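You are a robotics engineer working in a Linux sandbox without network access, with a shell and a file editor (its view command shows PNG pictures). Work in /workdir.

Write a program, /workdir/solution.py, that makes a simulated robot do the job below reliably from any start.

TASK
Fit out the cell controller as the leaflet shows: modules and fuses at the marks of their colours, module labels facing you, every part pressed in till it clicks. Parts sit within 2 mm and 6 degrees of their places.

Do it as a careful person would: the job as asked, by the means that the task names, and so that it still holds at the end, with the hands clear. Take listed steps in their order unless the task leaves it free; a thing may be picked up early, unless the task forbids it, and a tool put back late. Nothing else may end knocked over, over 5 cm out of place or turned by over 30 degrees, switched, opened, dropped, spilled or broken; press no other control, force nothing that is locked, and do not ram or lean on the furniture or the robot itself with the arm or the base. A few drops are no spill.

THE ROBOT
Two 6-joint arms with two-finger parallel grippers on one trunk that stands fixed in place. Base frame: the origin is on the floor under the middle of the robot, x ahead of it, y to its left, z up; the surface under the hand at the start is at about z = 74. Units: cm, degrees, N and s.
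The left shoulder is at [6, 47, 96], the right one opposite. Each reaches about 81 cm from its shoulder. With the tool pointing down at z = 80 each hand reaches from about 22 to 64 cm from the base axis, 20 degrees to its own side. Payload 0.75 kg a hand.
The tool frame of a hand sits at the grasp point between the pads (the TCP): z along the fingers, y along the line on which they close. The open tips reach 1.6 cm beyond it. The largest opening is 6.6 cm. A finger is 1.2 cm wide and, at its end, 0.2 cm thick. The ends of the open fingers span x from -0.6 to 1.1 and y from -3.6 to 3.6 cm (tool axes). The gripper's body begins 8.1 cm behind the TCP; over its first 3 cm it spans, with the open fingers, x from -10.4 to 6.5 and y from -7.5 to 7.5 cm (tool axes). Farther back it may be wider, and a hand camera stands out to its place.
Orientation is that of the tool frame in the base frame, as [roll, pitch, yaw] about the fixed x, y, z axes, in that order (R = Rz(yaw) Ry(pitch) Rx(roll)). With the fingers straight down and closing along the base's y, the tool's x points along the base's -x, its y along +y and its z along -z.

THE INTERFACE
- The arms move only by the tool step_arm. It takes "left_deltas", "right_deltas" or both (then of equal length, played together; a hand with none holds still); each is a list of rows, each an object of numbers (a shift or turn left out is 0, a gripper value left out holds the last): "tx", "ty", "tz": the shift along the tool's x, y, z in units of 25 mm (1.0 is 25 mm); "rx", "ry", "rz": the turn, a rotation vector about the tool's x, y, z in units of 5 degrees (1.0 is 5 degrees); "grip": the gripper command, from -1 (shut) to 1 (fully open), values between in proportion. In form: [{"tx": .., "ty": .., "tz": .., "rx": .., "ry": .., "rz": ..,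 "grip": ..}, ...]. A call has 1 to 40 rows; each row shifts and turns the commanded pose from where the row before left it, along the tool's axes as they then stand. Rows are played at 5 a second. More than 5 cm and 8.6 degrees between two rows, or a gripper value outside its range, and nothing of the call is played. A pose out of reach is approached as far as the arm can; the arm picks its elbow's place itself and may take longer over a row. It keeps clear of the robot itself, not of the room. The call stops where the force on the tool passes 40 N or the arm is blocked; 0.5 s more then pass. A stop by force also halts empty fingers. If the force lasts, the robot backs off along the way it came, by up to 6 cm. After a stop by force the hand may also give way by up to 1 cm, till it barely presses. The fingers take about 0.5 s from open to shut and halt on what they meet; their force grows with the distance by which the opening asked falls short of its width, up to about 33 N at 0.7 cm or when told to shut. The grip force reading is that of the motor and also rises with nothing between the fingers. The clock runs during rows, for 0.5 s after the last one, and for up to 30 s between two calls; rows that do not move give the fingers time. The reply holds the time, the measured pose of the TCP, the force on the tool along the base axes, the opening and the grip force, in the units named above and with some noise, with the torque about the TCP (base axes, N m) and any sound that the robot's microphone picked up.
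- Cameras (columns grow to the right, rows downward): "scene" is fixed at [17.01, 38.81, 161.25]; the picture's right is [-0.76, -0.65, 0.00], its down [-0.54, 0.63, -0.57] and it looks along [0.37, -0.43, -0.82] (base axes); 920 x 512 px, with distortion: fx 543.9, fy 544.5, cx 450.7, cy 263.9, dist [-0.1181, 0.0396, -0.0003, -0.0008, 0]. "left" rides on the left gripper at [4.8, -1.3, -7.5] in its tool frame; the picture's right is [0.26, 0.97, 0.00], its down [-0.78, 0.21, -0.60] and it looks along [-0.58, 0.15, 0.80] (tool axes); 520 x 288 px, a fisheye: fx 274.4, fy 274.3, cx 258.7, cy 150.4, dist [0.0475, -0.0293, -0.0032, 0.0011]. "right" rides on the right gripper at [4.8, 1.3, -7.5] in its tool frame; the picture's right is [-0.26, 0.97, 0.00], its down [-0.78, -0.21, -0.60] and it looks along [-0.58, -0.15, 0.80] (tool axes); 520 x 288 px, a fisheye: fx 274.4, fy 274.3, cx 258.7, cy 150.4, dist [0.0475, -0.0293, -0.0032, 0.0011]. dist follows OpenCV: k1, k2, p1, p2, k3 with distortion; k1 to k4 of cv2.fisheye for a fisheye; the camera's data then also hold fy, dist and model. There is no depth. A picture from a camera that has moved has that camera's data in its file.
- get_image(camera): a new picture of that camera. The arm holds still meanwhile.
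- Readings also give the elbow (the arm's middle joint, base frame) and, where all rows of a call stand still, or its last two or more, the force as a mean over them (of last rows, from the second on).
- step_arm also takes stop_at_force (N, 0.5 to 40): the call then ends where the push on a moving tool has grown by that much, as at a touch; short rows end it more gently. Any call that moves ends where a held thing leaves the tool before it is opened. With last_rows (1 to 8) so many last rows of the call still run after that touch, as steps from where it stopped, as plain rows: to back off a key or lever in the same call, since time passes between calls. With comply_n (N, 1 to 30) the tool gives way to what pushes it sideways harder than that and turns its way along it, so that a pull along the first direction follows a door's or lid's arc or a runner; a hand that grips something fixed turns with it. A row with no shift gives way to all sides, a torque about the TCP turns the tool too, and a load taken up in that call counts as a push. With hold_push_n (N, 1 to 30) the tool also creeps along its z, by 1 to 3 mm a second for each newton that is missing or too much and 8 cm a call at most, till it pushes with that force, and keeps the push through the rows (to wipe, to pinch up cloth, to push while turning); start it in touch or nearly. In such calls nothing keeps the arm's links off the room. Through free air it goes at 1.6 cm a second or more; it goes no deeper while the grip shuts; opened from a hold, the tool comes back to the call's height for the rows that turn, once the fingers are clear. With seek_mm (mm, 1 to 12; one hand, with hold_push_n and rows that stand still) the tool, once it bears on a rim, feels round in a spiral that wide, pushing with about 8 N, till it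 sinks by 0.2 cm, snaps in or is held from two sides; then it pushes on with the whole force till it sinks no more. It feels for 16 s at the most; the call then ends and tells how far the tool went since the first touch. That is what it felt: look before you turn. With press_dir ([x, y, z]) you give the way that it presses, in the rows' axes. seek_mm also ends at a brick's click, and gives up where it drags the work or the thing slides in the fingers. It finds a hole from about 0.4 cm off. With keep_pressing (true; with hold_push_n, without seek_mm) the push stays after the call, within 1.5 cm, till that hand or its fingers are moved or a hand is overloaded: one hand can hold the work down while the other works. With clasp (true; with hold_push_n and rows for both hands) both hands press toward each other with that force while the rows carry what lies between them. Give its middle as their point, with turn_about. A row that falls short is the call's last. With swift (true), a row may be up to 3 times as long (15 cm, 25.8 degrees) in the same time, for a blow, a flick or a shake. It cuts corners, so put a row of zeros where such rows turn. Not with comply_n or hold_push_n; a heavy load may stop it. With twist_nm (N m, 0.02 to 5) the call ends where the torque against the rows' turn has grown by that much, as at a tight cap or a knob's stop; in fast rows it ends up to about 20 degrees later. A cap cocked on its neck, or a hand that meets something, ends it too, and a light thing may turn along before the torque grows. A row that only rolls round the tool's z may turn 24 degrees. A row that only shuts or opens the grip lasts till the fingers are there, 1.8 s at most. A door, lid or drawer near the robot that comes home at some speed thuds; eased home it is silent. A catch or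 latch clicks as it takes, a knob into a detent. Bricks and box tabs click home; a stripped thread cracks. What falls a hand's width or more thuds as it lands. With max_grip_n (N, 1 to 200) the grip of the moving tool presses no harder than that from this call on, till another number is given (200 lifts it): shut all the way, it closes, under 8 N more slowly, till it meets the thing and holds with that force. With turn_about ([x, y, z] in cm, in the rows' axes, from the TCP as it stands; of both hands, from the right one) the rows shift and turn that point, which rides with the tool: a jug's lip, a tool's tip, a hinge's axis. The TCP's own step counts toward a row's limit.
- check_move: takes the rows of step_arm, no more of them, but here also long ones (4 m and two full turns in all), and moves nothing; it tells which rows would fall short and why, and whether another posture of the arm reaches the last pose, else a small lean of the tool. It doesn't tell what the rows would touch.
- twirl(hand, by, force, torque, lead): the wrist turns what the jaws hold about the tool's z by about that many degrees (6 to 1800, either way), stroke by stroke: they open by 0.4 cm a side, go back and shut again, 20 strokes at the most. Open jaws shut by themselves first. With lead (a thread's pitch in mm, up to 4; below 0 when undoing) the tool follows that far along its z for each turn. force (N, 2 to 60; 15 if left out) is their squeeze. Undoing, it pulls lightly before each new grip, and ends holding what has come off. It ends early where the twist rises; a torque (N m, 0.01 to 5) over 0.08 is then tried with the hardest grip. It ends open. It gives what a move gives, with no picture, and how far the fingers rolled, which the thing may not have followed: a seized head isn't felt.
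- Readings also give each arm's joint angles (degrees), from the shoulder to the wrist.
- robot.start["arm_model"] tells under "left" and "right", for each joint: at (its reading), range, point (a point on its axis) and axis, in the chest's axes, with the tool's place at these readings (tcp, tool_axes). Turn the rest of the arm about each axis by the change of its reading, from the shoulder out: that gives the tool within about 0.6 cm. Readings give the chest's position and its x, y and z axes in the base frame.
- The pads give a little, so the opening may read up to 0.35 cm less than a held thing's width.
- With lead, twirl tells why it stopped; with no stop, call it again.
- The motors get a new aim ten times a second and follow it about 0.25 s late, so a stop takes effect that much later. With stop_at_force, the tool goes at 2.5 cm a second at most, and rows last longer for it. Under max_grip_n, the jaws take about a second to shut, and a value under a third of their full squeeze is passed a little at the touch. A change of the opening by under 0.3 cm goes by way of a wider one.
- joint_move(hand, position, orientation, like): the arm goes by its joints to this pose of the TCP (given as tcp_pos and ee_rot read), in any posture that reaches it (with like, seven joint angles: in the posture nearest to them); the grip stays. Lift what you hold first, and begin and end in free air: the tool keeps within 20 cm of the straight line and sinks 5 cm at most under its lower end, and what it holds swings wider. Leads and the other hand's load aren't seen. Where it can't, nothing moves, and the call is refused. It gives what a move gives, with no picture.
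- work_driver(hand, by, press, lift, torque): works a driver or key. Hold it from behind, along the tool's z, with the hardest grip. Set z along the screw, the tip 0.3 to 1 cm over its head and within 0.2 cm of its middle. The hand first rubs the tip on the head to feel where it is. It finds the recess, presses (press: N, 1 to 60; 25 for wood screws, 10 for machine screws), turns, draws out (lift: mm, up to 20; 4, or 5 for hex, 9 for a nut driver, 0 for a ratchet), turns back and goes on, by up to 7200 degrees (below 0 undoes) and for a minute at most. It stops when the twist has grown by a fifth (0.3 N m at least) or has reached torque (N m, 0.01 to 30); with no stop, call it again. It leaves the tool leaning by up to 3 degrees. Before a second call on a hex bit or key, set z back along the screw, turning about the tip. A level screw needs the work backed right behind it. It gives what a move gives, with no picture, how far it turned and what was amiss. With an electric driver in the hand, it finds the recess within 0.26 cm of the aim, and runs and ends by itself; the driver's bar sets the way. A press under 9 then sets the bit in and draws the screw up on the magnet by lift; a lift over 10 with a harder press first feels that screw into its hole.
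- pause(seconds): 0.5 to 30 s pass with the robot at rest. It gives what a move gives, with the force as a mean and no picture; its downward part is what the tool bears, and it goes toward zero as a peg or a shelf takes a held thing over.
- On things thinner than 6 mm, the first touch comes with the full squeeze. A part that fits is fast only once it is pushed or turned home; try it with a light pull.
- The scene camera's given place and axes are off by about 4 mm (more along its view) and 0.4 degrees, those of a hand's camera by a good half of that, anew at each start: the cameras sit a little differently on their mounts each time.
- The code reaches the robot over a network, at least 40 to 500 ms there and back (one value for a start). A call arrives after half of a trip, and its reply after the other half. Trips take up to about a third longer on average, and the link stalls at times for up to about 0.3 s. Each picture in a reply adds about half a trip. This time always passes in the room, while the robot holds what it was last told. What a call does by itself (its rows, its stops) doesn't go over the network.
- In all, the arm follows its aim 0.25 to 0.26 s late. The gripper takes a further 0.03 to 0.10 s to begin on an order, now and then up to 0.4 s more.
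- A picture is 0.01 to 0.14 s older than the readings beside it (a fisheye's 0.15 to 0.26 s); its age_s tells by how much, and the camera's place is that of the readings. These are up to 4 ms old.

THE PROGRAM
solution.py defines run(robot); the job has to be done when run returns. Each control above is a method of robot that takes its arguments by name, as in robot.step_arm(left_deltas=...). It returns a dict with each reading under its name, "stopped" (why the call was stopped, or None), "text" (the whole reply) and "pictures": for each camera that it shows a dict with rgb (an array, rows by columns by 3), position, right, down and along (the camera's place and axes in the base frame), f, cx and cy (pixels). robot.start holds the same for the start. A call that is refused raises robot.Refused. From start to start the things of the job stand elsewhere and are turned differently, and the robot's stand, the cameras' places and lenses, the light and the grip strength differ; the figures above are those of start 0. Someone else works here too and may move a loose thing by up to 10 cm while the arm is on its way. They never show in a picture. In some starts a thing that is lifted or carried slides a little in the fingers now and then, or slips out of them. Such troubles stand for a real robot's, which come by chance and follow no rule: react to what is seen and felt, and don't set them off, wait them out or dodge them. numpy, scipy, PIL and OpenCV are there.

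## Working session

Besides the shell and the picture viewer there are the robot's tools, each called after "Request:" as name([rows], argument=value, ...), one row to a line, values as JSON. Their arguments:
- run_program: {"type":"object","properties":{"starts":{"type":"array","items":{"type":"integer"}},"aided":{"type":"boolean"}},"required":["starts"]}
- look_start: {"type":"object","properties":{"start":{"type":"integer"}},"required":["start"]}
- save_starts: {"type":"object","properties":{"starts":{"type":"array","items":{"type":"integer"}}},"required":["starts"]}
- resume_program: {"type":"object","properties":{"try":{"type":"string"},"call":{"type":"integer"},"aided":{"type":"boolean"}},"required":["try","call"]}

Start 0 reads:
time_s: 0.0
left_tcp_pos: [33.87, 9.82, 98.1]
left_ee_rot: [178.9, -0.8, 179.7]
left_wrist_force: [0.2, -0.5, 0.0]
left_ft_torque: [-0.05, -0.04, 0.0]
left_opening: 6.6
left_finger_force: 0.1
left_joint angles: [53.1, 22.8, 0.0, 73.5, 0.0, 85.0, 52.8]
left_elbow: [16.23, 33.32, 121.17]
right_tcp_pos: [37.77, -17.67, 100.36]
right_ee_rot: [-179.2, -0.9, -179.8]
right_wrist_force: [0.6, -0.2, 0.5]
right_ft_torque: [-0.04, -0.02, -0.01]
right_opening: 6.6
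right_finger_force: 0.0
right_joint angles: [42.7, 15.6, 0.0, 80.1, 0.0, 85.6, 42.4]
right_elbow: [16.1, -37.61, 123.12]
chest position: [0.0, 0.0, 96.0]
chest axes: [[1.0, 0.0004, 0.0], [-0.0004, 1.0, 0.0], [0.0, 0.0, 1.0]]
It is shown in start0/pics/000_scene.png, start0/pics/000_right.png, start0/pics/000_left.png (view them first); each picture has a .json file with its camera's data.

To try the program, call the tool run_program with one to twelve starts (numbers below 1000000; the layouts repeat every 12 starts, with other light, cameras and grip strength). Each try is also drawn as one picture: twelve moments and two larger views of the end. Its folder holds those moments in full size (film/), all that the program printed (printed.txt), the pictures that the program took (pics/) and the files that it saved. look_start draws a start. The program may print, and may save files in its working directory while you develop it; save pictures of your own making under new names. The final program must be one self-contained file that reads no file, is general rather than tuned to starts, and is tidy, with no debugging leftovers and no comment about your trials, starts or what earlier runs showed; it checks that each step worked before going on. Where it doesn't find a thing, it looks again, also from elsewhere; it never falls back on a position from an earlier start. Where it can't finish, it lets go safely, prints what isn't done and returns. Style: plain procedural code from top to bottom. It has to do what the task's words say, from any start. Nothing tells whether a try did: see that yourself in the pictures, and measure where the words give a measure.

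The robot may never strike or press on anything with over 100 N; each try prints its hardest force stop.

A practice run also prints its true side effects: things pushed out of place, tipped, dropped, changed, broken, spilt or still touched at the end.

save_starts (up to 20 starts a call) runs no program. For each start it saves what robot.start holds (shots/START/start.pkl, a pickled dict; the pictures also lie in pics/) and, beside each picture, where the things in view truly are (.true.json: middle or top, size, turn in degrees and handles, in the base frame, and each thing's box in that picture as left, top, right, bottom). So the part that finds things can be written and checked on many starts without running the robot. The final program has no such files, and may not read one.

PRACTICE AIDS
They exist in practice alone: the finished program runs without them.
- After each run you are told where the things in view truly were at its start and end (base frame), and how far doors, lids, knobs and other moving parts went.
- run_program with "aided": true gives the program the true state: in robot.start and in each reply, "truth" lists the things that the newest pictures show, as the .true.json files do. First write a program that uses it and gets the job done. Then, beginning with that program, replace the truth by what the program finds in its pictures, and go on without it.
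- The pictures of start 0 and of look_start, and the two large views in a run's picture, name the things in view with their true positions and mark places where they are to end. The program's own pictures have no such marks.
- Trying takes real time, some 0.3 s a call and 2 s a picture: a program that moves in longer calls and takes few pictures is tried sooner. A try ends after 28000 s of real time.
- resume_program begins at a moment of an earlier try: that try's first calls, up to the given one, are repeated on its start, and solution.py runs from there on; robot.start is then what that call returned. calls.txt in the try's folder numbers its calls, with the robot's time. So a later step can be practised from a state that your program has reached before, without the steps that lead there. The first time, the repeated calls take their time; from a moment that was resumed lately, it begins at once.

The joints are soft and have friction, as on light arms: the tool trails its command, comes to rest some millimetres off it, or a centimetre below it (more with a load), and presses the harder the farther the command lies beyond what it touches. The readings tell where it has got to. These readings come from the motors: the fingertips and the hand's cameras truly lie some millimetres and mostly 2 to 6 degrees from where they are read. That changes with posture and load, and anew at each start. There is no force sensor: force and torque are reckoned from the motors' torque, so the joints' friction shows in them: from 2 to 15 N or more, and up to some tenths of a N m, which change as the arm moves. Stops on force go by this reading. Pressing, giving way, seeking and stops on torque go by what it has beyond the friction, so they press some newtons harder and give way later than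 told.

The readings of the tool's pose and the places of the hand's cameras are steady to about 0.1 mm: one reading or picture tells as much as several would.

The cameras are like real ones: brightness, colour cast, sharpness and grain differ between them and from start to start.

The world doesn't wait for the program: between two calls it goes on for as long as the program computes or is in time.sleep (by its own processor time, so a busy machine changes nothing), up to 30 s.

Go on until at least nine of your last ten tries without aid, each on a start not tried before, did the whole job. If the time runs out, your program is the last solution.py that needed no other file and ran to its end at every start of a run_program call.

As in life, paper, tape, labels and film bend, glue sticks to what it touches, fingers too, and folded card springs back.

```bash
cd /workdir; ls -laR . | head -50; cat start0/pics/*.json; nproc; free -g; python3 -c "import cv2, numpy, scipy; print(cv2.__version__, numpy.__version__, scipy.__version__)"
```

```text
.:
total 16
drwxr-xr-x  4 agent agent 4096 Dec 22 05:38 .
drwxr-xr-x 22 root  root  4096 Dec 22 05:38 ..
drwxr-xr-x  2 agent agent 4096 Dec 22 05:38 pics
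drwxr-xr-x  3 agent agent 4096 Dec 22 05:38 start0

./pics:
total 8
drwxr-xr-x 2 agent agent 4096 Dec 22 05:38 .
drwxr-xr-x 4 agent agent 4096 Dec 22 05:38 ..

./start0:
total 12
drwxr-xr-x 3 agent agent 4096 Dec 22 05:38 .
drwxr-xr-x 4 agent agent 4096 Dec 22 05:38 ..
drwxr-xr-x 2 agent agent 4096 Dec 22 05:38 pics

./start0/pics:
total 1060
drwxr-xr-x 2 agent agent   4096 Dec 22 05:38 .
drwxr-xr-x 3 agent agent   4096 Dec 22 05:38 ..
-rw-r--r-- 1 agent agent    271 Jan  1  1970 000_left.json
-rw-r--r-- 1 agent agent 208952 Jan  1  1970 000_left.png
-rw-r--r-- 1 agent agent    275 Jan  1  1970 000_right.json
-rw-r--r-- 1 agent agent 203147 Jan  1  1970 000_right.png
-rw-r--r-- 1 agent agent    275 Jan  1  1970 000_scene.json
-rw-r--r-- 1 agent agent 646223 Jan  1  1970 000_scene.png
{"position": [29.25, 8.47, 105.47], "right": [-0.2526, 0.9674, 0.0211], "down": [0.7845, 0.192, 0.5897], "along": [0.5664, 0.1655, -0.8074], "f": 274.4, "cx": 258.7, "cy": 150.4, "fy": 274.3, "dist": [0.0475, -0.0293, -0.0032, 0.0011], "model": "fisheye", "age_s": 0.177}{"position": [33.13, -16.39, 107.83], "right": [0.2503, 0.968, -0.0171], "down": [0.7857, -0.1928, 0.5877], "along": [0.5656, -0.1606, -0.8088], "f": 274.4, "cx": 258.7, "cy": 150.4, "fy": 274.3, "dist": [0.0475, -0.0293, -0.0032, 0.0011], "model": "fisheye", "age_s": 0.192}{"position": [17.01, 38.81, 161.25], "right": [-0.7609, -0.6488, 0.0], "down": [-0.535, 0.6275, -0.5657], "along": [0.367, -0.4305, -0.8246], "f": 543.9, "cx": 450.7, "cy": 263.9, "fy": 544.5, "dist": [-0.1181, 0.0396, -0.0003, -0.0008, 0], "model": "radial", "age_s": 0.127}2
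               total        used        free      shared  buff/cache   available
Mem:               3           0           3           0           0           3
Swap:              0           0           0
4.12.0 2.3.5 1.16.1
```

View /workdir/start0/pics/000_scene.png

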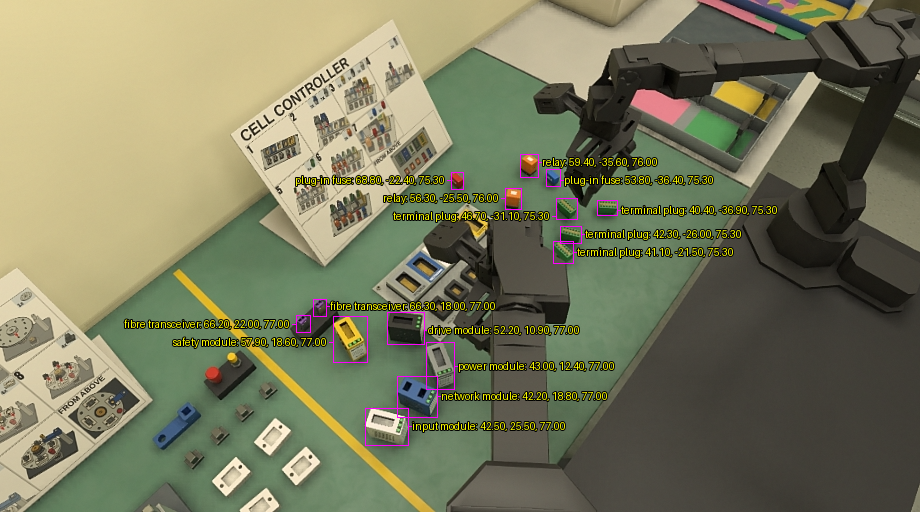

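View /workdir/start0/pics/000_right.png

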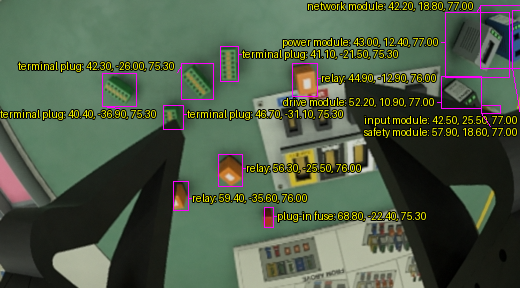

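View /workdir/start0/pics/000_left.png

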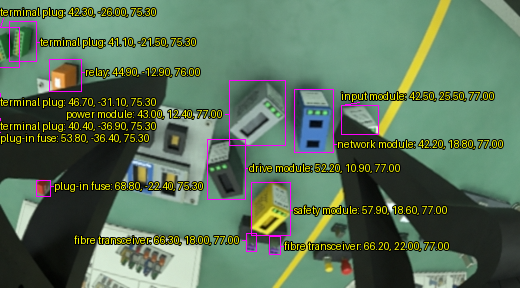

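Request:
save_starts(starts=[0,1,2,3,4,5,6,7,8,9,10,11])

```text
shots/0: start.pkl, pics/000_scene.true.json, pics/000_right.true.json, pics/000_left.true.json
shots/1: start.pkl, pics/000_scene.true.json, pics/000_right.true.json, pics/000_left.true.json
shots/2: start.pkl, pics/000_scene.true.json, pics/000_right.true.json, pics/000_left.true.json
shots/3: start.pkl, pics/000_scene.true.json, pics/000_right.true.json, pics/000_left.true.json
shots/4: start.pkl, pics/000_scene.true.json, pics/000_right.true.json, pics/000_left.true.json
shots/5: start.pkl, pics/000_scene.true.json, pics/000_right.true.json, pics/000_left.true.json
shots/6: start.pkl, pics/000_scene.true.json, pics/000_right.true.json, pics/000_left.true.json
shots/7: start.pkl, pics/000_scene.true.json, pics/000_right.true.json, pics/000_left.true.json
shots/8: start.pkl, pics/000_scene.true.json, pics/000_right.true.json, pics/000_left.true.json
shots/9: start.pkl, pics/000_scene.true.json, pics/000_right.true.json, pics/000_left.true.json
shots/10: start.pkl, pics/000_scene.true.json, pics/000_right.true.json, pics/000_left.true.json
shots/11: start.pkl, pics/000_scene.true.json, pics/000_right.true.json, pics/000_left.true.json
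```

Request:
look_start(start=1)

```text
time_s: 0.0
left_tcp_pos: [34.67, 6.23, 98.16]
left_ee_rot: [178.9, -0.9, 179.7]
left_wrist_force: [0.0, 0.2, 0.0]
left_ft_torque: [-0.03, 0.01, -0.01]
left_opening: 6.58
left_finger_force: 0.1
left_joint angles: [54.8, 30.5, 0.0, 60.8, 0.1, 90.1, 54.5]
left_elbow: [17.85, 30.39, 118.85]
right_tcp_pos: [31.4, -16.27, 104.14]
right_ee_rot: [-179.1, -0.8, -179.8]
right_wrist_force: [0.1, -0.5, -0.4]
right_ft_torque: [-0.01, 0.0, 0.0]
right_opening: 6.6
right_finger_force: 0.0
right_joint angles: [50.4, 8.4, 0.0, 82.9, 0.0, 89.9, 50.2]
right_elbow: [12.62, -39.1, 124.9]
chest position: [-0.01, -0.0, 96.0]
chest axes: [[1.0, 0.0, 0.0], [0.0, 1.0, 0.0], [0.0, 0.0, 1.0]]
pictures: runs/002_start1/pics/000_scene.png, runs/002_start1/pics/000_right.png, runs/002_start1/pics/000_left.png
```

```bash
cd /workdir; ls -R shots/0 runs; python3 -c "
import pickle
s=pickle.load(open('shots/0/start.pkl','rb'))
for k,v in s.items():
    if k=='pictures':
        for c,p in v.items(): print(c,{a:(b if a!='rgb' else b.shape) for a,b in p.items()})
    else: print(k,v)
"; cat shots/0/pics/000_scene.true.json
```

```text
runs:
002_start1

runs/002_start1:
pics

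runs/002_start1/pics:
000_left.json
000_left.png
000_right.json
000_right.png
000_scene.json
000_scene.png

shots/0:
pics
start.pkl

shots/0/pics:
000_left.json
000_left.png
000_left.true.json
000_right.json
000_right.png
000_right.true.json
000_scene.json
000_scene.png
000_scene.true.json
stopped None
text time_s: 0.0
left_tcp_pos: [33.87, 9.82, 98.1]
left_ee_rot: [178.9, -0.8, 179.7]
left_wrist_force: [0.2, -0.5, 0.0]
left_ft_torque: [-0.05, -0.04, 0.0]
left_opening: 6.6
left_finger_force: 0.1
left_joint angles: [53.1, 22.8, 0.0, 73.5, 0.0, 85.0, 52.8]
left_elbow: [16.23, 33.32, 121.17]
right_tcp_pos: [37.77, -17.67, 100.36]
right_ee_rot: [-179.2, -0.9, -179.8]
right_wrist_force: [0.6, -0.2, 0.5]
right_ft_torque: [-0.04, -0.02, -0.01]
right_opening: 6.6
right_finger_force: 0.0
right_joint angles: [42.7, 15.6, 0.0, 80.1, 0.0, 85.6, 42.4]
right_elbow: [16.1, -37.61, 123.12]
chest position: [0.0, 0.0, 96.0]
chest axes: [[1.0, 0.0004, 0.0], [-0.0004, 1.0, 0.0], [0.0, 0.0, 1.0]]
time_s 0.0
left_tcp_pos [33.87, 9.82, 98.1]
left_ee_rot [178.9, -0.8, 179.7]
left_wrist_force [0.2, -0.5, 0.0]
left_ft_torque [-0.05, -0.04, 0.0]
left_opening 6.6
left_finger_force 0.1
left_joint angles [53.1, 22.8, 0.0, 73.5, 0.0, 85.0, 52.8]
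left_elbow [16.23, 33.32, 121.17]
right_tcp_pos [37.77, -17.67, 100.36]
right_ee_rot [-179.2, -0.9, -179.8]
right_wrist_force [0.6, -0.2, 0.5]
right_ft_torque [-0.04, -0.02, -0.01]
right_opening 6.6
right_finger_force 0.0
right_joint angles [42.7, 15.6, 0.0, 80.1, 0.0, 85.6, 42.4]
right_elbow [16.1, -37.61, 123.12]
chest position [0.0, 0.0, 96.0]
chest axes [[1.0, 0.0004, 0.0], [-0.0004, 1.0, 0.0], [0.0, 0.0, 1.0]]
scene {'position': array([ 17.01,  38.81, 161.25]), 'right': array([-0.7609, -0.6488,  0.    ]), 'down': array([-0.535 ,  0.6275, -0.5657]), 'along': array([ 0.367 , -0.4305, -0.8246]), 'f': 543.9, 'cx': 450.7, 'cy': 263.9, 'fy': 544.5, 'dist': array([-0.1181,  0.0396, -0.0003, -0.0008,  0.    ]), 'model': 'radial', 'age_s': 0.127, 'rgb': (512, 920, 3)}
right {'position': array([ 33.13, -16.39, 107.83]), 'right': array([ 0.2503,  0.968 , -0.0171]), 'down': array([ 0.7857, -0.1928,  0.5877]), 'along': array([ 0.5656, -0.1606, -0.8088]), 'f': 274.4, 'cx': 258.7, 'cy': 150.4, 'fy': 274.3, 'dist': array([ 0.0475, -0.0293, -0.0032,  0.0011]), 'model': 'fisheye', 'age_s': 0.192, 'rgb': (288, 520, 3)}
left {'position': array([ 29.25,   8.47, 105.47]), 'right': array([-0.2526,  0.9674,  0.0211]), 'down': array([0.7845, 0.192 , 0.5897]), 'along': array([ 0.5664,  0.1655, -0.8074]), 'f': 274.4, 'cx': 258.7, 'cy': 150.4, 'fy': 274.3, 'dist': array([ 0.0475, -0.0293, -0.0032,  0.0011]), 'model': 'fisheye', 'age_s': 0.177, 'rgb': (288, 520, 3)}
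arm_model {'left': {'at': [53.14, 22.8, 0.0, 73.51, 0.03, 85.04, 52.8], 'range': [[-175.0, 175.0], [-104.0, 70.0], [0.0, 0.0], [2.0, 178.0], [-175.0, 175.0], [-105.0, 126.0], [-175.0, 175.0]], 'point': [[6.0, 47.0, -4.81], [6.0, 47.0, 0.0], [6.0, 47.0, 0.0], [16.27, 33.3, 25.35], [28.19, 17.4, 23.15], [34.15, 9.45, 22.05], [34.0, 9.64, 11.58]], 'axis': [[0.0, 0.0, -1.0], [0.8001, 0.5998, 0.0], [0.0, 0.0, 0.0], [0.8001, 0.5998, 0.0], [-0.5962, 0.7953, 0.11], [0.8001, 0.5999, -0.0006], [0.0146, -0.0185, 0.9997]], 'slides': [False, False, False, False, False, False, False], 'tcp': [33.87, 9.82, 2.08], 'tool_axes': [[-0.9999, 0.005, 0.0139], [0.0052, 0.9998, 0.0184], [-0.0138, 0.0185, -0.9997]]}, 'right': {'at': [42.69, 15.57, 0.0, 80.09, 0.04, 85.56, 42.43], 'range': [[-175.0, 175.0], [-104.0, 70.0], [0.0, 0.0], [2.0, 178.0], [-175.0, 175.0], [-105.0, 126.0], [-175.0, 175.0]], 'point': [[6.0, -47.0, -4.8], [6.0, -47.0, 0.0], [6.0, -47.0, 0.0], [16.13, -37.65, 27.3], [30.76, -24.16, 25.33], [38.08, -17.41, 24.34], [37.91, -17.55, 13.87]], 'axis': [[0.0, 0.0, 1.0], [-0.6781, 0.735, 0.0], [0.0, 0.0, 0.0], [-0.6781, 0.735, 0.0], [0.7314, 0.6748, -0.0986], [-0.678, 0.7351, 0.0007], [-0.0161, -0.0138, -0.9998]], 'slides': [False, False, False, False, False, False, False], 'tcp': [37.76, -17.68, 4.37], 'tool_axes': [[-0.9999, -0.0037, 0.0153], [-0.0039, 0.9999, -0.0138], [-0.0153, -0.0138, -0.9998]]}}
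{"time_s": 0.0, "things": [{"name": "power module", "centre": [43.0, 12.4, 77.0], "size": [3.0, 5.6, 6.1], "yaw": -119.0, "tilt": 0, "foot_top_z": [74.0, 80.1], "box": [426, 342, 454, 389]}, {"name": "terminal plug", "centre": [41.1, -21.5, 75.3], "size": [1.8, 3.8, 2.6], "yaw": -103.0, "tilt": 0, "foot_top_z": [74.0, 76.6], "box": [553, 241, 573, 263]}, {"name": "network module", "centre": [42.2, 18.8, 77.0], "size": [3.0, 5.6, 6.1], "yaw": -74.0, "tilt": 0, "foot_top_z": [74.0, 80.1], "box": [397, 376, 437, 417]}, {"name": "input module", "centre": [42.5, 25.5, 77.0], "size": [3.0, 5.6, 6.1], "yaw": -64.0, "tilt": 0, "foot_top_z": [74.0, 80.1], "box": [365, 408, 408, 445]}, {"name": "terminal plug", "centre": [42.3, -26.0, 75.3], "size": [1.8, 3.8, 2.6], "yaw": -67.0, "tilt": 0, "foot_top_z": [74.0, 76.6], "box": [560, 226, 581, 243]}, {"name": "drive module", "centre": [52.2, 10.9, 77.0], "size": [3.0, 5.6, 6.1], "yaw": -57.0, "tilt": 0, "foot_top_z": [74.0, 80.1], "box": [387, 312, 424, 344]}, {"name": "terminal plug", "centre": [46.7, -31.1, 75.3], "size": [1.8, 3.8, 2.6], "yaw": -103.0, "tilt": 0, "foot_top_z": [74.0, 76.6], "box": [556, 198, 577, 219]}, {"name": "safety module", "centre": [57.9, 18.6, 77.0], "size": [3.0, 5.6, 6.1], "yaw": -106.0, "tilt": 0, "foot_top_z": [74.0, 80.1], "box": [333, 316, 367, 362]}, {"name": "terminal plug", "centre": [40.4, -36.9, 75.3], "size": [1.8, 3.8, 2.6], "yaw": -53.0, "tilt": 0, "foot_top_z": [74.0, 76.6], "box": [597, 200, 617, 215]}, {"name": "fibre transceiver", "centre": [66.2, 22.0, 77.0], "size": [1.4, 1.2, 5.0], "yaw": -89.0, "tilt": 0, "foot_top_z": [74.5, 79.5], "box": [296, 315, 310, 332]}, {"name": "fibre transceiver", "centre": [66.3, 18.0, 77.0], "size": [1.4, 1.2, 5.0], "yaw": -89.0, "tilt": 0, "foot_top_z":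 [74.5, 79.5], "box": [313, 299, 326, 316]}, {"name": "relay", "centre": [44.9, -12.9, 76.0], "size": [2.2, 2.8, 4.1], "yaw": -91.0, "tilt": 0, "foot_top_z": [74.0, 78.1]}, {"name": "relay", "centre": [56.3, -25.5, 76.0], "size": [2.2, 2.8, 4.1], "yaw": -62.0, "tilt": 0, "foot_top_z": [74.0, 78.1], "box": [505, 188, 521, 209]}, {"name": "relay", "centre": [59.4, -35.6, 76.0], "size": [2.2, 2.8, 4.1], "yaw": -95.0, "tilt": 0, "foot_top_z": [74.0, 78.1], "box": [520, 154, 538, 177]}, {"name": "plug-in fuse", "centre": [68.8, -22.4, 75.3], "size": [1.5, 2.7, 2.7], "yaw": -101.0, "tilt": 0, "foot_top_z": [74.0, 76.7], "box": [451, 172, 463, 189]}, {"name": "plug-in fuse", "centre": [53.8, -36.4, 75.3], "size": [1.5, 2.7, 2.7], "yaw": -104.0, "tilt": 0, "foot_top_z": [74.0, 76.7], "box": [546, 169, 560, 186]}]}
```

View /workdir/runs/002_start1/pics/000_scene.png

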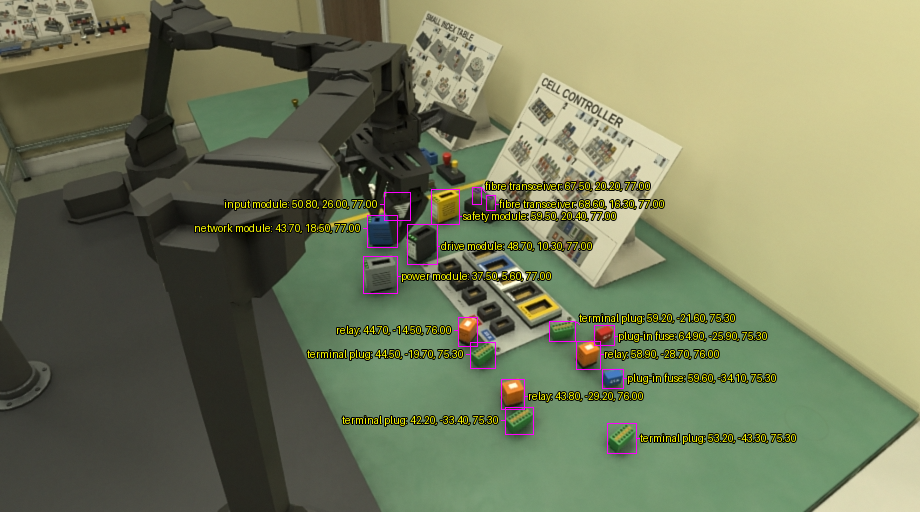

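```bash
cd /workdir; mkdir -p v; python3 -c "
import pickle,numpy as np,cv2
ims=[]
for i in range(12):
    s=pickle.load(open(f'shots/{i}/start.pkl','rb'))
    p=s['pictures']['scene']
    print(i,p['position'],p['along'],p['f'],s['left_tcp_pos'],s['right_tcp_pos'],s['chest position'], s['arm_model']['left']['point'][1], s['pictures']['left']['f'],s['pictures']['left']['rgb'].shape,p['rgb'].shape)
    im=p['rgb'][:,:,::-1].copy()
    cv2.putText(im,str(i),(10,30),0,1,(0,0,255),2)
    ims.append(im)
for k in range(3):
    cv2.imwrite(f'v/sc{k}.png',np.vstack([np.hstack(ims[4*k:4*k+2]),np.hstack(ims[4*k+2:4*k+4])]))
"
```

```text
0 [ 17.01  38.81 161.25] [ 0.367  -0.4305 -0.8246] 543.9 [33.87, 9.82, 98.1] [37.77, -17.67, 100.36] [0.0, 0.0, 96.0] [6.0, 47.0, 0.0] 274.4 (288, 520, 3) (512, 920, 3)
1 [  8.8  -72.69 144.27] [ 0.3894  0.6866 -0.6139] 567.8 [34.67, 6.23, 98.16] [31.4, -16.27, 104.14] [-0.01, -0.0, 96.0] [6.0, 47.0, 0.0] 274.4 (288, 520, 3) (512, 920, 3)
2 [  18.7  -102.26  161.56] [ 0.2489  0.7545 -0.6073] 637.9 [34.61, 7.18, 102.59] [35.77, -21.6, 104.78] [0.01, -0.01, 96.02] [6.0, 47.0, 0.0] 274.4 (288, 520, 3) (512, 920, 3)
3 [ 30.26  52.86 154.32] [ 0.2401 -0.5966 -0.7658] 545.5 [27.99, 7.44, 106.96] [35.06, -22.77, 106.15] [0.0, -0.01, 96.01] [6.0, 47.0, 0.0] 274.4 (288, 520, 3) (512, 920, 3)
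4 [ 32.67 -64.49 155.27] [ 0.1603  0.6175 -0.7701] 463.6 [32.46, 14.13, 100.38] [31.65, -15.72, 103.58] [-0.0, 0.01, 95.99] [6.0, 47.0, 0.0] 274.4 (288, 520, 3) (512, 920, 3)
5 [ 27.28  94.32 164.26] [ 0.1748 -0.7473 -0.6411] 637.9 [34.04, 9.38, 98.37] [37.41, -18.37, 97.55] [-0.01, 0.01, 96.01] [6.0, 47.0, 0.0] 274.4 (288, 520, 3) (512, 920, 3)
6 [ -5.64 -67.56 168.51] [ 0.4549  0.5774 -0.6781] 637.9 [39.15, 14.3, 95.28] [29.64, -74.32, 96.66] [-0.01, -0.02, 96.0] [6.0, 47.0, 0.0] 274.4 (288, 520, 3) (512, 920, 3)
7 [  6.43  31.58 157.61] [ 0.4607 -0.3709 -0.8063] 529.1 [34.08, 9.39, 103.58] [39.57, -22.1, 100.84] [-0.0, -0.01, 95.97] [6.0, 47.0, 0.0] 274.4 (288, 520, 3) (512, 920, 3)
8 [  22.94 -108.9   156.42] [ 0.1791  0.7975 -0.5762] 637.9 [27.15, 9.95, 107.27] [34.78, -23.2, 106.94] [-0.0, -0.02, 95.99] [6.0, 47.0, 0.0] 274.4 (288, 520, 3) (512, 920, 3)
9 [ 16.73  63.75 136.79] [ 0.398  -0.7163 -0.5731] 628.5 [28.36, 5.49, 105.7] [34.81, -23.13, 108.1] [0.01, -0.0, 96.01] [6.0, 47.0, 0.0] 274.4 (288, 520, 3) (512, 920, 3)
10 [ 14.2  -75.24 138.32] [ 0.4038  0.716  -0.5695] 561.6 [34.49, 7.67, 100.67] [37.19, -18.83, 98.04] [0.02, 0.0, 95.97] [6.0, 47.0, 0.0] 274.4 (288, 520, 3) (512, 920, 3)
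11 [ 26.31  67.21 133.93] [ 0.2647 -0.7942 -0.5469] 635.8 [31.68, 15.75, 102.26] [31.63, -15.81, 102.39] [-0.01, 0.01, 96.0] [6.0, 47.0, 0.0] 274.4 (288, 520, 3) (512, 920, 3)
```

View /workdir/v/sc0.png

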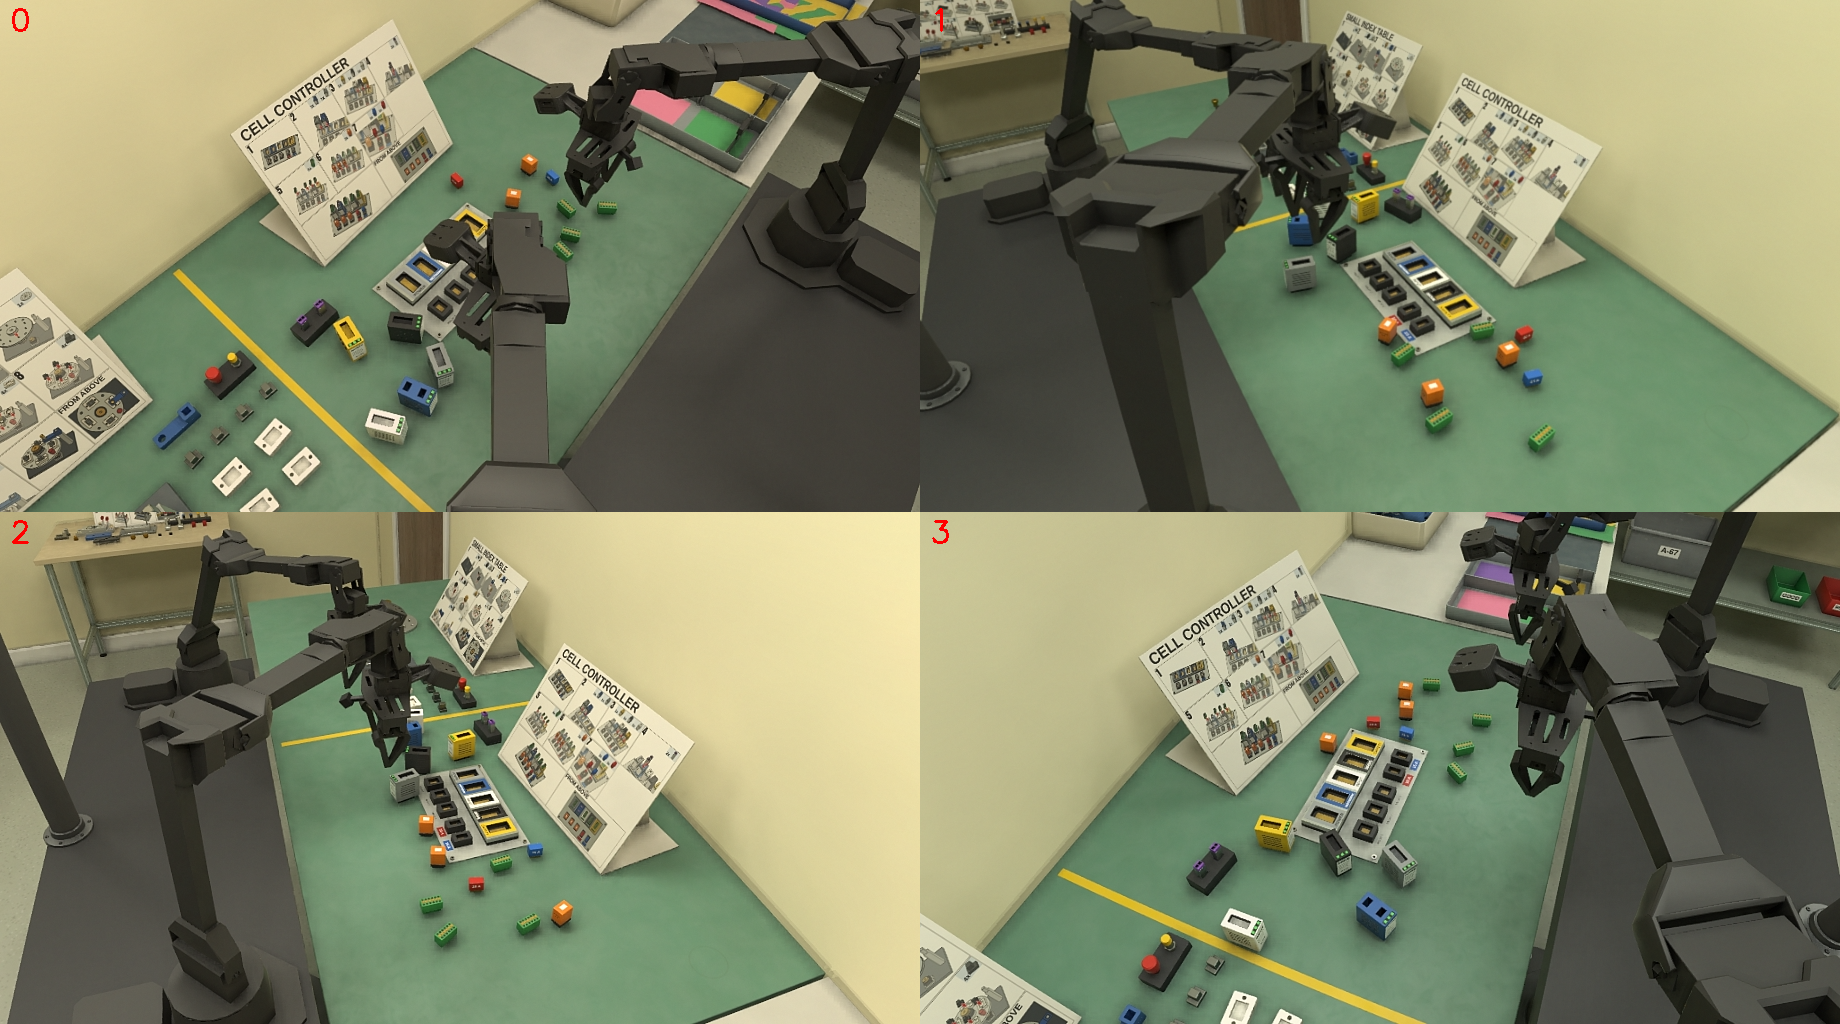

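View /workdir/v/sc1.png

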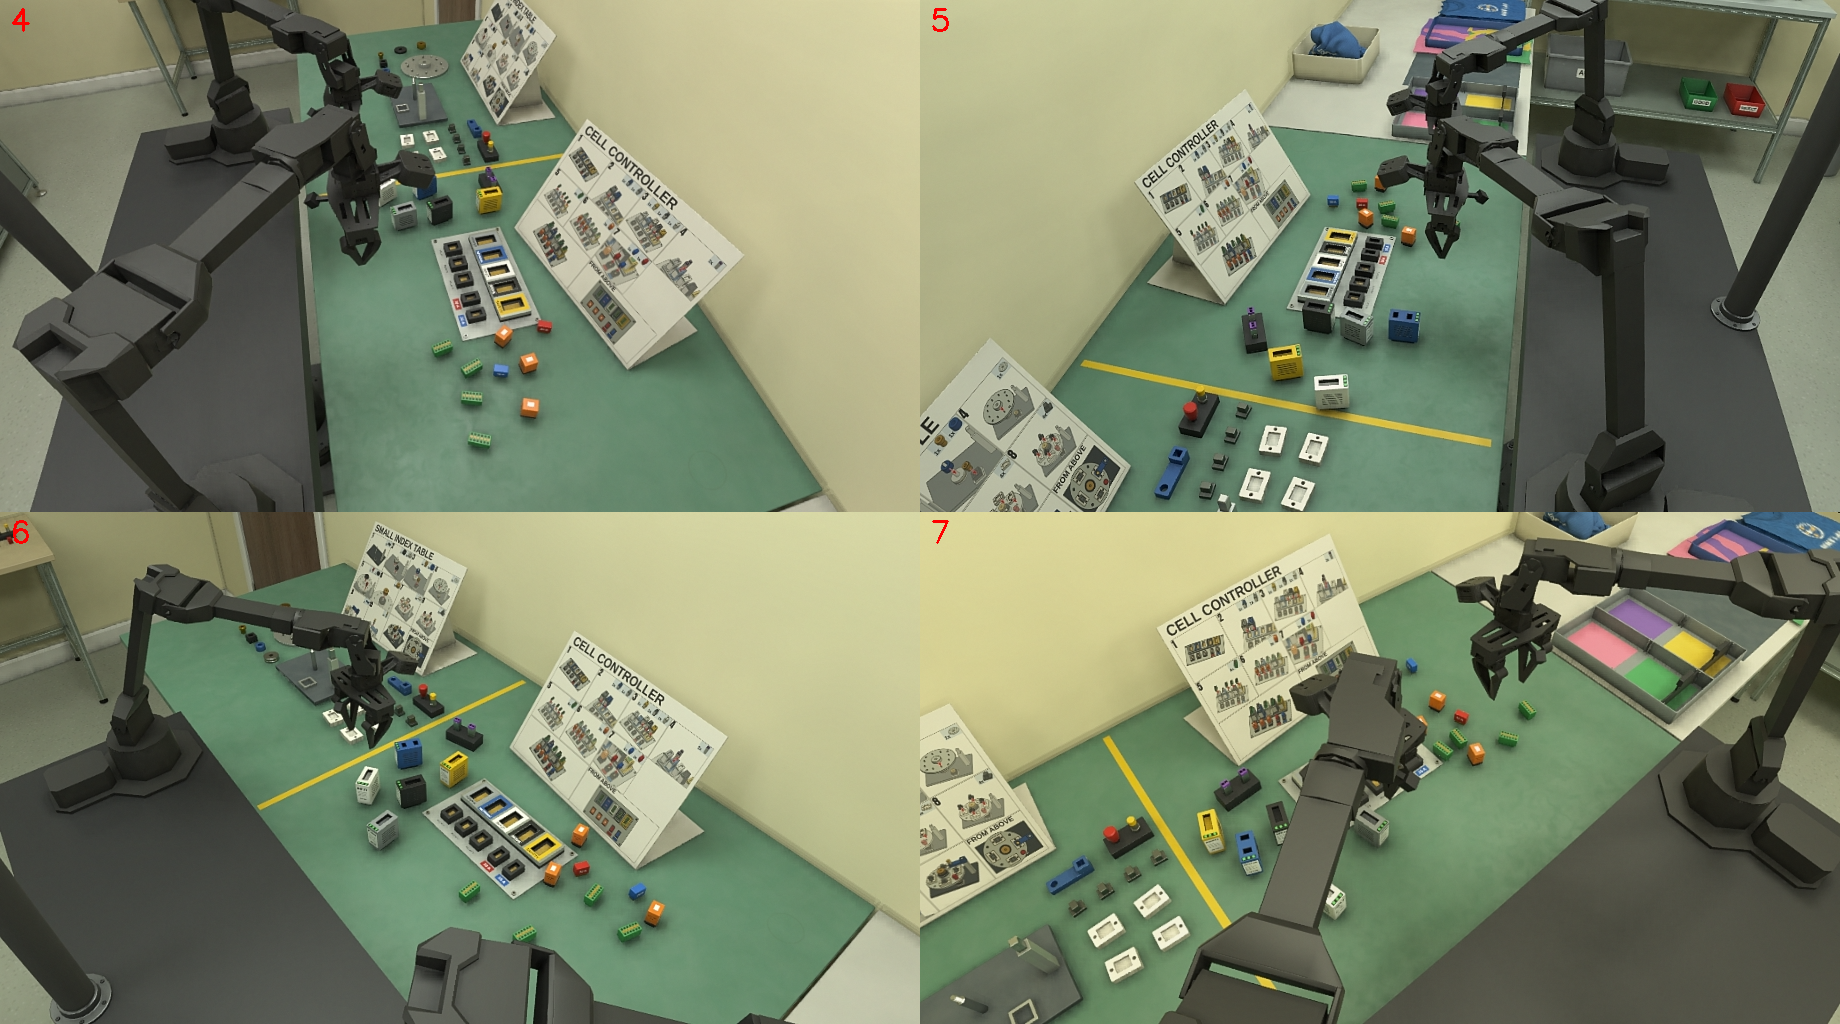

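View /workdir/v/sc2.png

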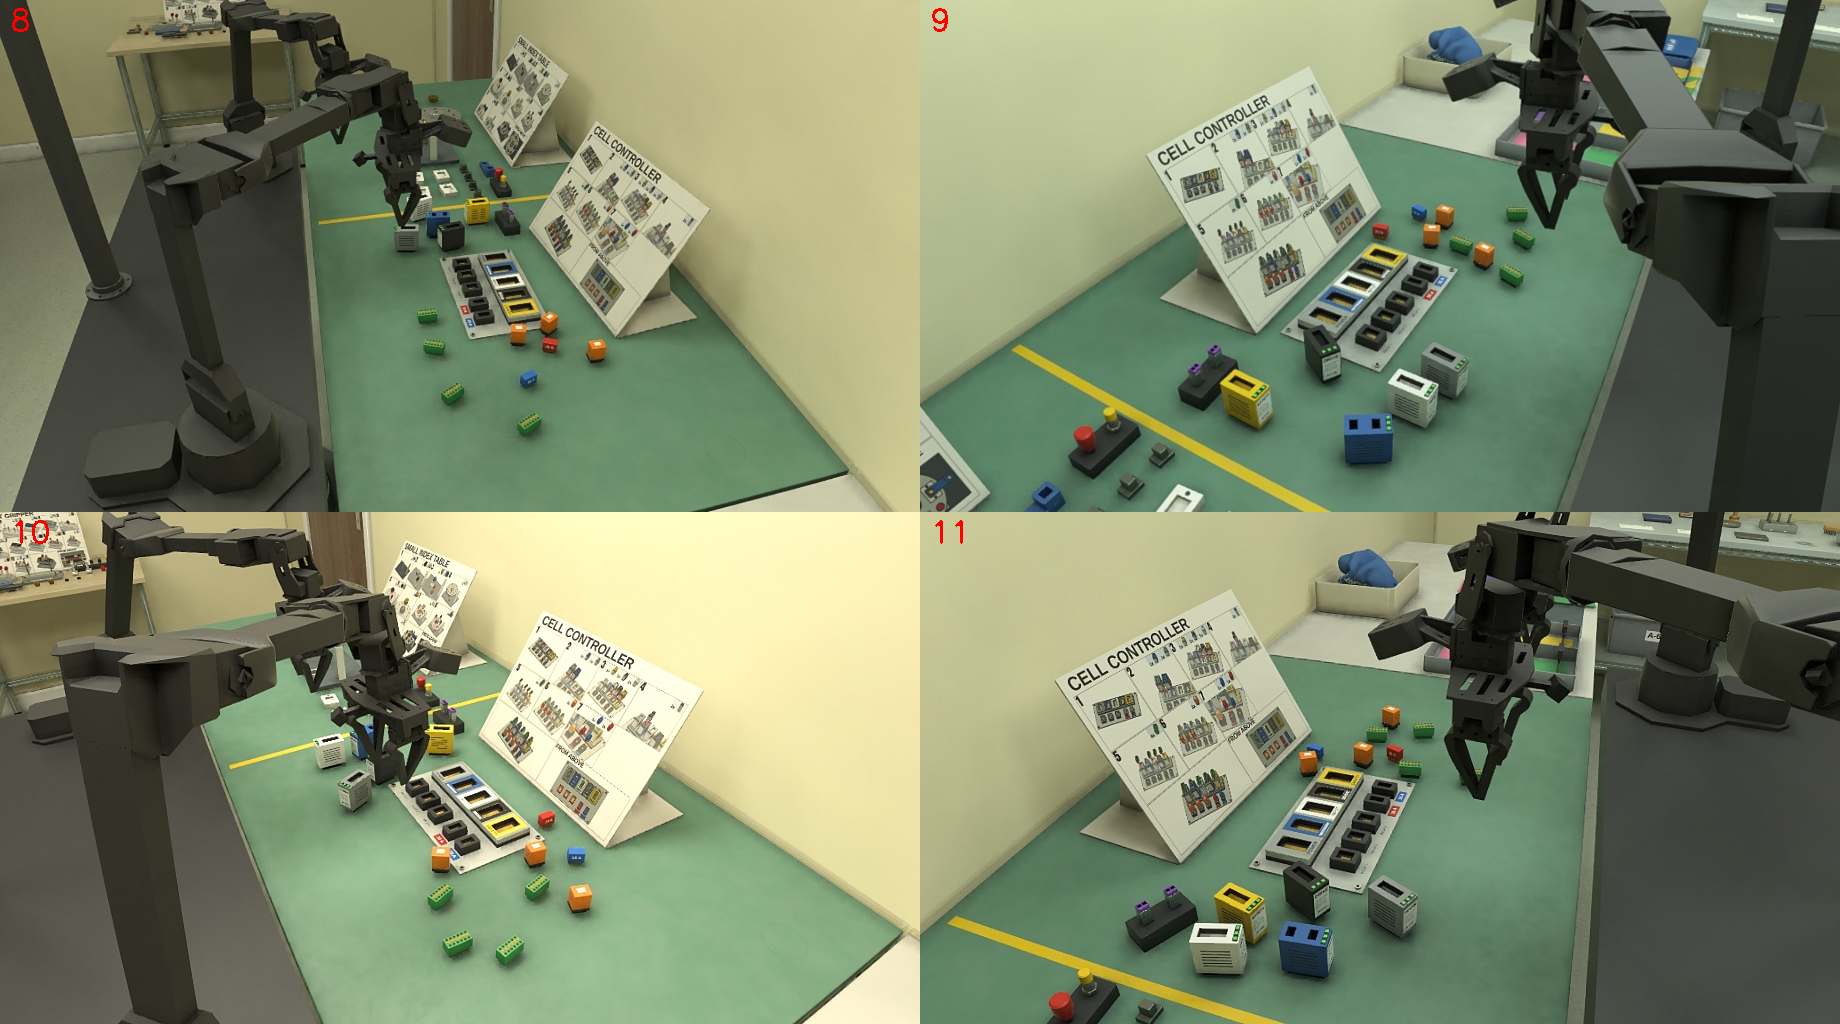

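```bash
cd /workdir; python3 -c "
import json
for i in range(12):
    th={}
    for c in ['scene','left','right']:
        for t in json.load(open(f'shots/{i}/pics/000_{c}.true.json'))['things']:
            th[(t['name'],tuple(t['centre']))]=t
    print(i,len(th), '; '.join(f\"{k[0][:5]} {k[1][0]},{k[1][1]},{t['yaw']:.0f}\" for k,t in sorted(th.items())))
"
python3 -c "
import pickle,numpy as np,cv2
s=pickle.load(open('/workdir/shots/11/start.pkl','rb'))
im=s['pictures']['scene']['rgb'][:,:,::-1]
cv2.imwrite('/workdir/v/a.png',cv2.resize(im[70:480,120:540],None,fx=3,fy=3,interpolation=cv2.INTER_CUBIC))
"
```

```text
0 16 drive 52.2,10.9,-57; fibre 66.2,22.0,-89; fibre 66.3,18.0,-89; input 42.5,25.5,-64; netwo 42.2,18.8,-74; plug- 53.8,-36.4,-104; plug- 68.8,-22.4,-101; power 43.0,12.4,-119; relay 44.9,-12.9,-91; relay 56.3,-25.5,-62; relay 59.4,-35.6,-95; safet 57.9,18.6,-106; termi 40.4,-36.9,-53; termi 41.1,-21.5,-103; termi 42.3,-26.0,-67; termi 46.7,-31.1,-103
1 16 drive 48.7,10.3,-74; fibre 67.5,20.2,-74; fibre 68.6,16.3,-74; input 50.8,26.0,-108; netwo 43.7,18.5,-118; plug- 59.6,-34.1,-105; plug- 64.9,-25.9,-93; power 37.5,5.6,-103; relay 43.8,-29.2,-101; relay 44.7,-14.5,-58; relay 58.9,-28.7,-95; safet 59.5,20.4,-84; termi 42.2,-33.4,-84; termi 44.5,-19.7,-77; termi 53.2,-43.3,-81; termi 59.2,-21.6,-103
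2 16 drive 49.6,10.0,-113; fibre 69.7,21.1,-86; fibre 70.0,17.1,-86; input 52.4,25.6,-103; netwo 50.1,19.7,-85; plug- 49.5,-27.8,-105; plug- 63.4,-23.0,-99; power 44.3,2.0,-78; relay 44.9,-19.6,-110; relay 45.3,-10.5,-112; relay 61.0,-39.6,-69; safet 60.8,12.5,-83; termi 40.4,-29.9,-92; termi 40.7,-37.0,-61; termi 54.8,-39.3,-75; termi 55.8,-24.3,-87
3 16 drive 53.4,10.4,-126; fibre 71.6,18.0,-98; fibre 72.2,22.0,-98; input 60.5,28.1,-88; netwo 43.0,18.5,-107; plug- 52.4,-21.7,-90; plug- 59.7,-22.1,-71; power 43.0,8.5,-122; relay 54.5,-27.4,-76; relay 56.6,-33.0,-83; relay 65.5,-12.6,-84; safet 64.5,10.9,-81; termi 39.2,-31.5,-76; termi 40.0,-15.5,-126; termi 40.5,-22.1,-52; termi 52.4,-38.2,-72
4 16 drive 50.7,14.0,-79; fibre 65.9,19.6,-90; fibre 65.9,23.6,-90; input 38.9,24.3,-60; netwo 49.1,23.7,-74; plug- 52.0,-28.7,-113; plug- 63.5,-21.7,-117; power 42.1,14.3,-82; relay 54.5,-37.3,-114; relay 54.6,-22.2,-57; relay 57.3,-28.9,-87; safet 63.1,14.4,-90; termi 42.6,-21.2,-81; termi 44.4,-40.2,-117; termi 45.3,-32.5,-110; termi 46.9,-26.8,-73
5 16 drive 55.9,11.5,-91; fibre 66.6,18.4,-64; fibre 68.3,14.8,-64; input 48.7,28.6,-72; netwo 39.6,10.4,-87; plug- 57.3,-29.4,-82; plug- 64.4,-29.1,-79; power 48.3,12.5,-106; relay 43.9,-18.3,-99; relay 54.5,-38.5,-103; relay 54.8,-22.8,-122; safet 58.3,24.1,-64; termi 35.3,-26.2,-110; termi 49.3,-24.0,-96; termi 51.3,-29.6,-58; termi 59.9,-37.0,-67
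6 16 drive 47.3,11.7,-106; fibre 68.3,22.9,-75; fibre 69.4,19.0,-75; input 41.2,18.7,-54; netwo 53.8,22.0,-112; plug- 61.0,-23.3,-112; plug- 65.1,-33.5,-99; power 36.6,6.2,-80; relay 55.3,-21.3,-66; relay 63.1,-38.9,-72; relay 66.4,-17.8,-73; safet 58.3,11.6,-82; termi 41.3,-14.4,-85; termi 42.6,-27.5,-97; termi 57.3,-38.3,-104; termi 58.3,-29.0,-78
7 16 drive 53.8,13.7,-109; fibre 66.1,17.3,-86; fibre 66.5,13.4,-86; input 37.4,15.4,-76; netwo 52.1,21.0,-111; plug- 52.9,-30.6,-70; plug- 71.2,-33.0,-101; power 43.2,1.5,-77; relay 43.6,-25.3,-111; relay 55.9,-21.3,-107; relay 58.9,-29.2,-74; safet 59.9,24.0,-110; termi 42.6,-33.9,-58; termi 45.5,-43.3,-103; termi 48.8,-21.3,-84; termi 49.1,-25.9,-99
8 16 drive 50.7,12.0,-81; fibre 66.2,20.2,-88; fibre 66.3,16.2,-88; input 46.1,26.8,-72; netwo 48.9,18.0,-99; plug- 54.2,-33.9,-72; plug- 61.0,-26.4,-119; power 40.6,13.7,-103; relay 55.8,-22.9,-109; relay 62.6,-21.3,-61; relay 68.5,-30.6,-92; safet 59.4,21.7,-91; termi 39.7,-21.9,-115; termi 40.2,-12.7,-92; termi 40.4,-34.2,-62; termi 51.1,-43.8,-66
9 16 drive 54.0,11.5,-121; fibre 65.8,23.6,-88; fibre 66.0,19.6,-88; input 39.7,12.8,-91; netwo 41.4,21.1,-58; plug- 60.3,-31.9,-107; plug- 63.5,-22.6,-81; power 38.2,6.4,-98; relay 43.9,-23.2,-103; relay 54.3,-24.5,-69; relay 54.9,-31.8,-96; safet 57.8,23.2,-91; termi 38.1,-21.1,-111; termi 39.8,-32.9,-112; termi 43.7,-40.9,-60; termi 48.9,-25.5,-94
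10 16 drive 47.4,10.5,-79; fibre 68.7,20.5,-91; fibre 68.8,24.5,-91; input 40.1,20.6,-93; netwo 47.8,20.5,-77; plug- 64.9,-26.8,-122; plug- 66.4,-16.9,-92; power 39.6,5.4,-65; relay 45.0,-17.4,-124; relay 58.8,-35.0,-110; relay 58.8,-23.8,-102; safet 61.7,13.6,-123; termi 39.3,-32.5,-91; termi 41.5,-23.7,-71; termi 44.9,-37.0,-77; termi 55.1,-29.4,-76
11 16 drive 52.8,12.8,-115; fibre 68.1,20.0,-116; fibre 69.9,23.6,-116; input 58.6,25.1,-72; netwo 49.0,21.9,-82; plug- 52.6,-26.4,-111; plug- 66.2,-22.4,-102; power 41.6,12.0,-113; relay 56.8,-38.1,-111; relay 57.4,-23.0,-104; relay 65.4,-17.4,-58; safet 58.9,19.1,-103; termi 38.3,-23.3,-70; termi 48.6,-22.3,-79; termi 49.8,-36.3,-67; termi 57.7,-32.1,-76
```

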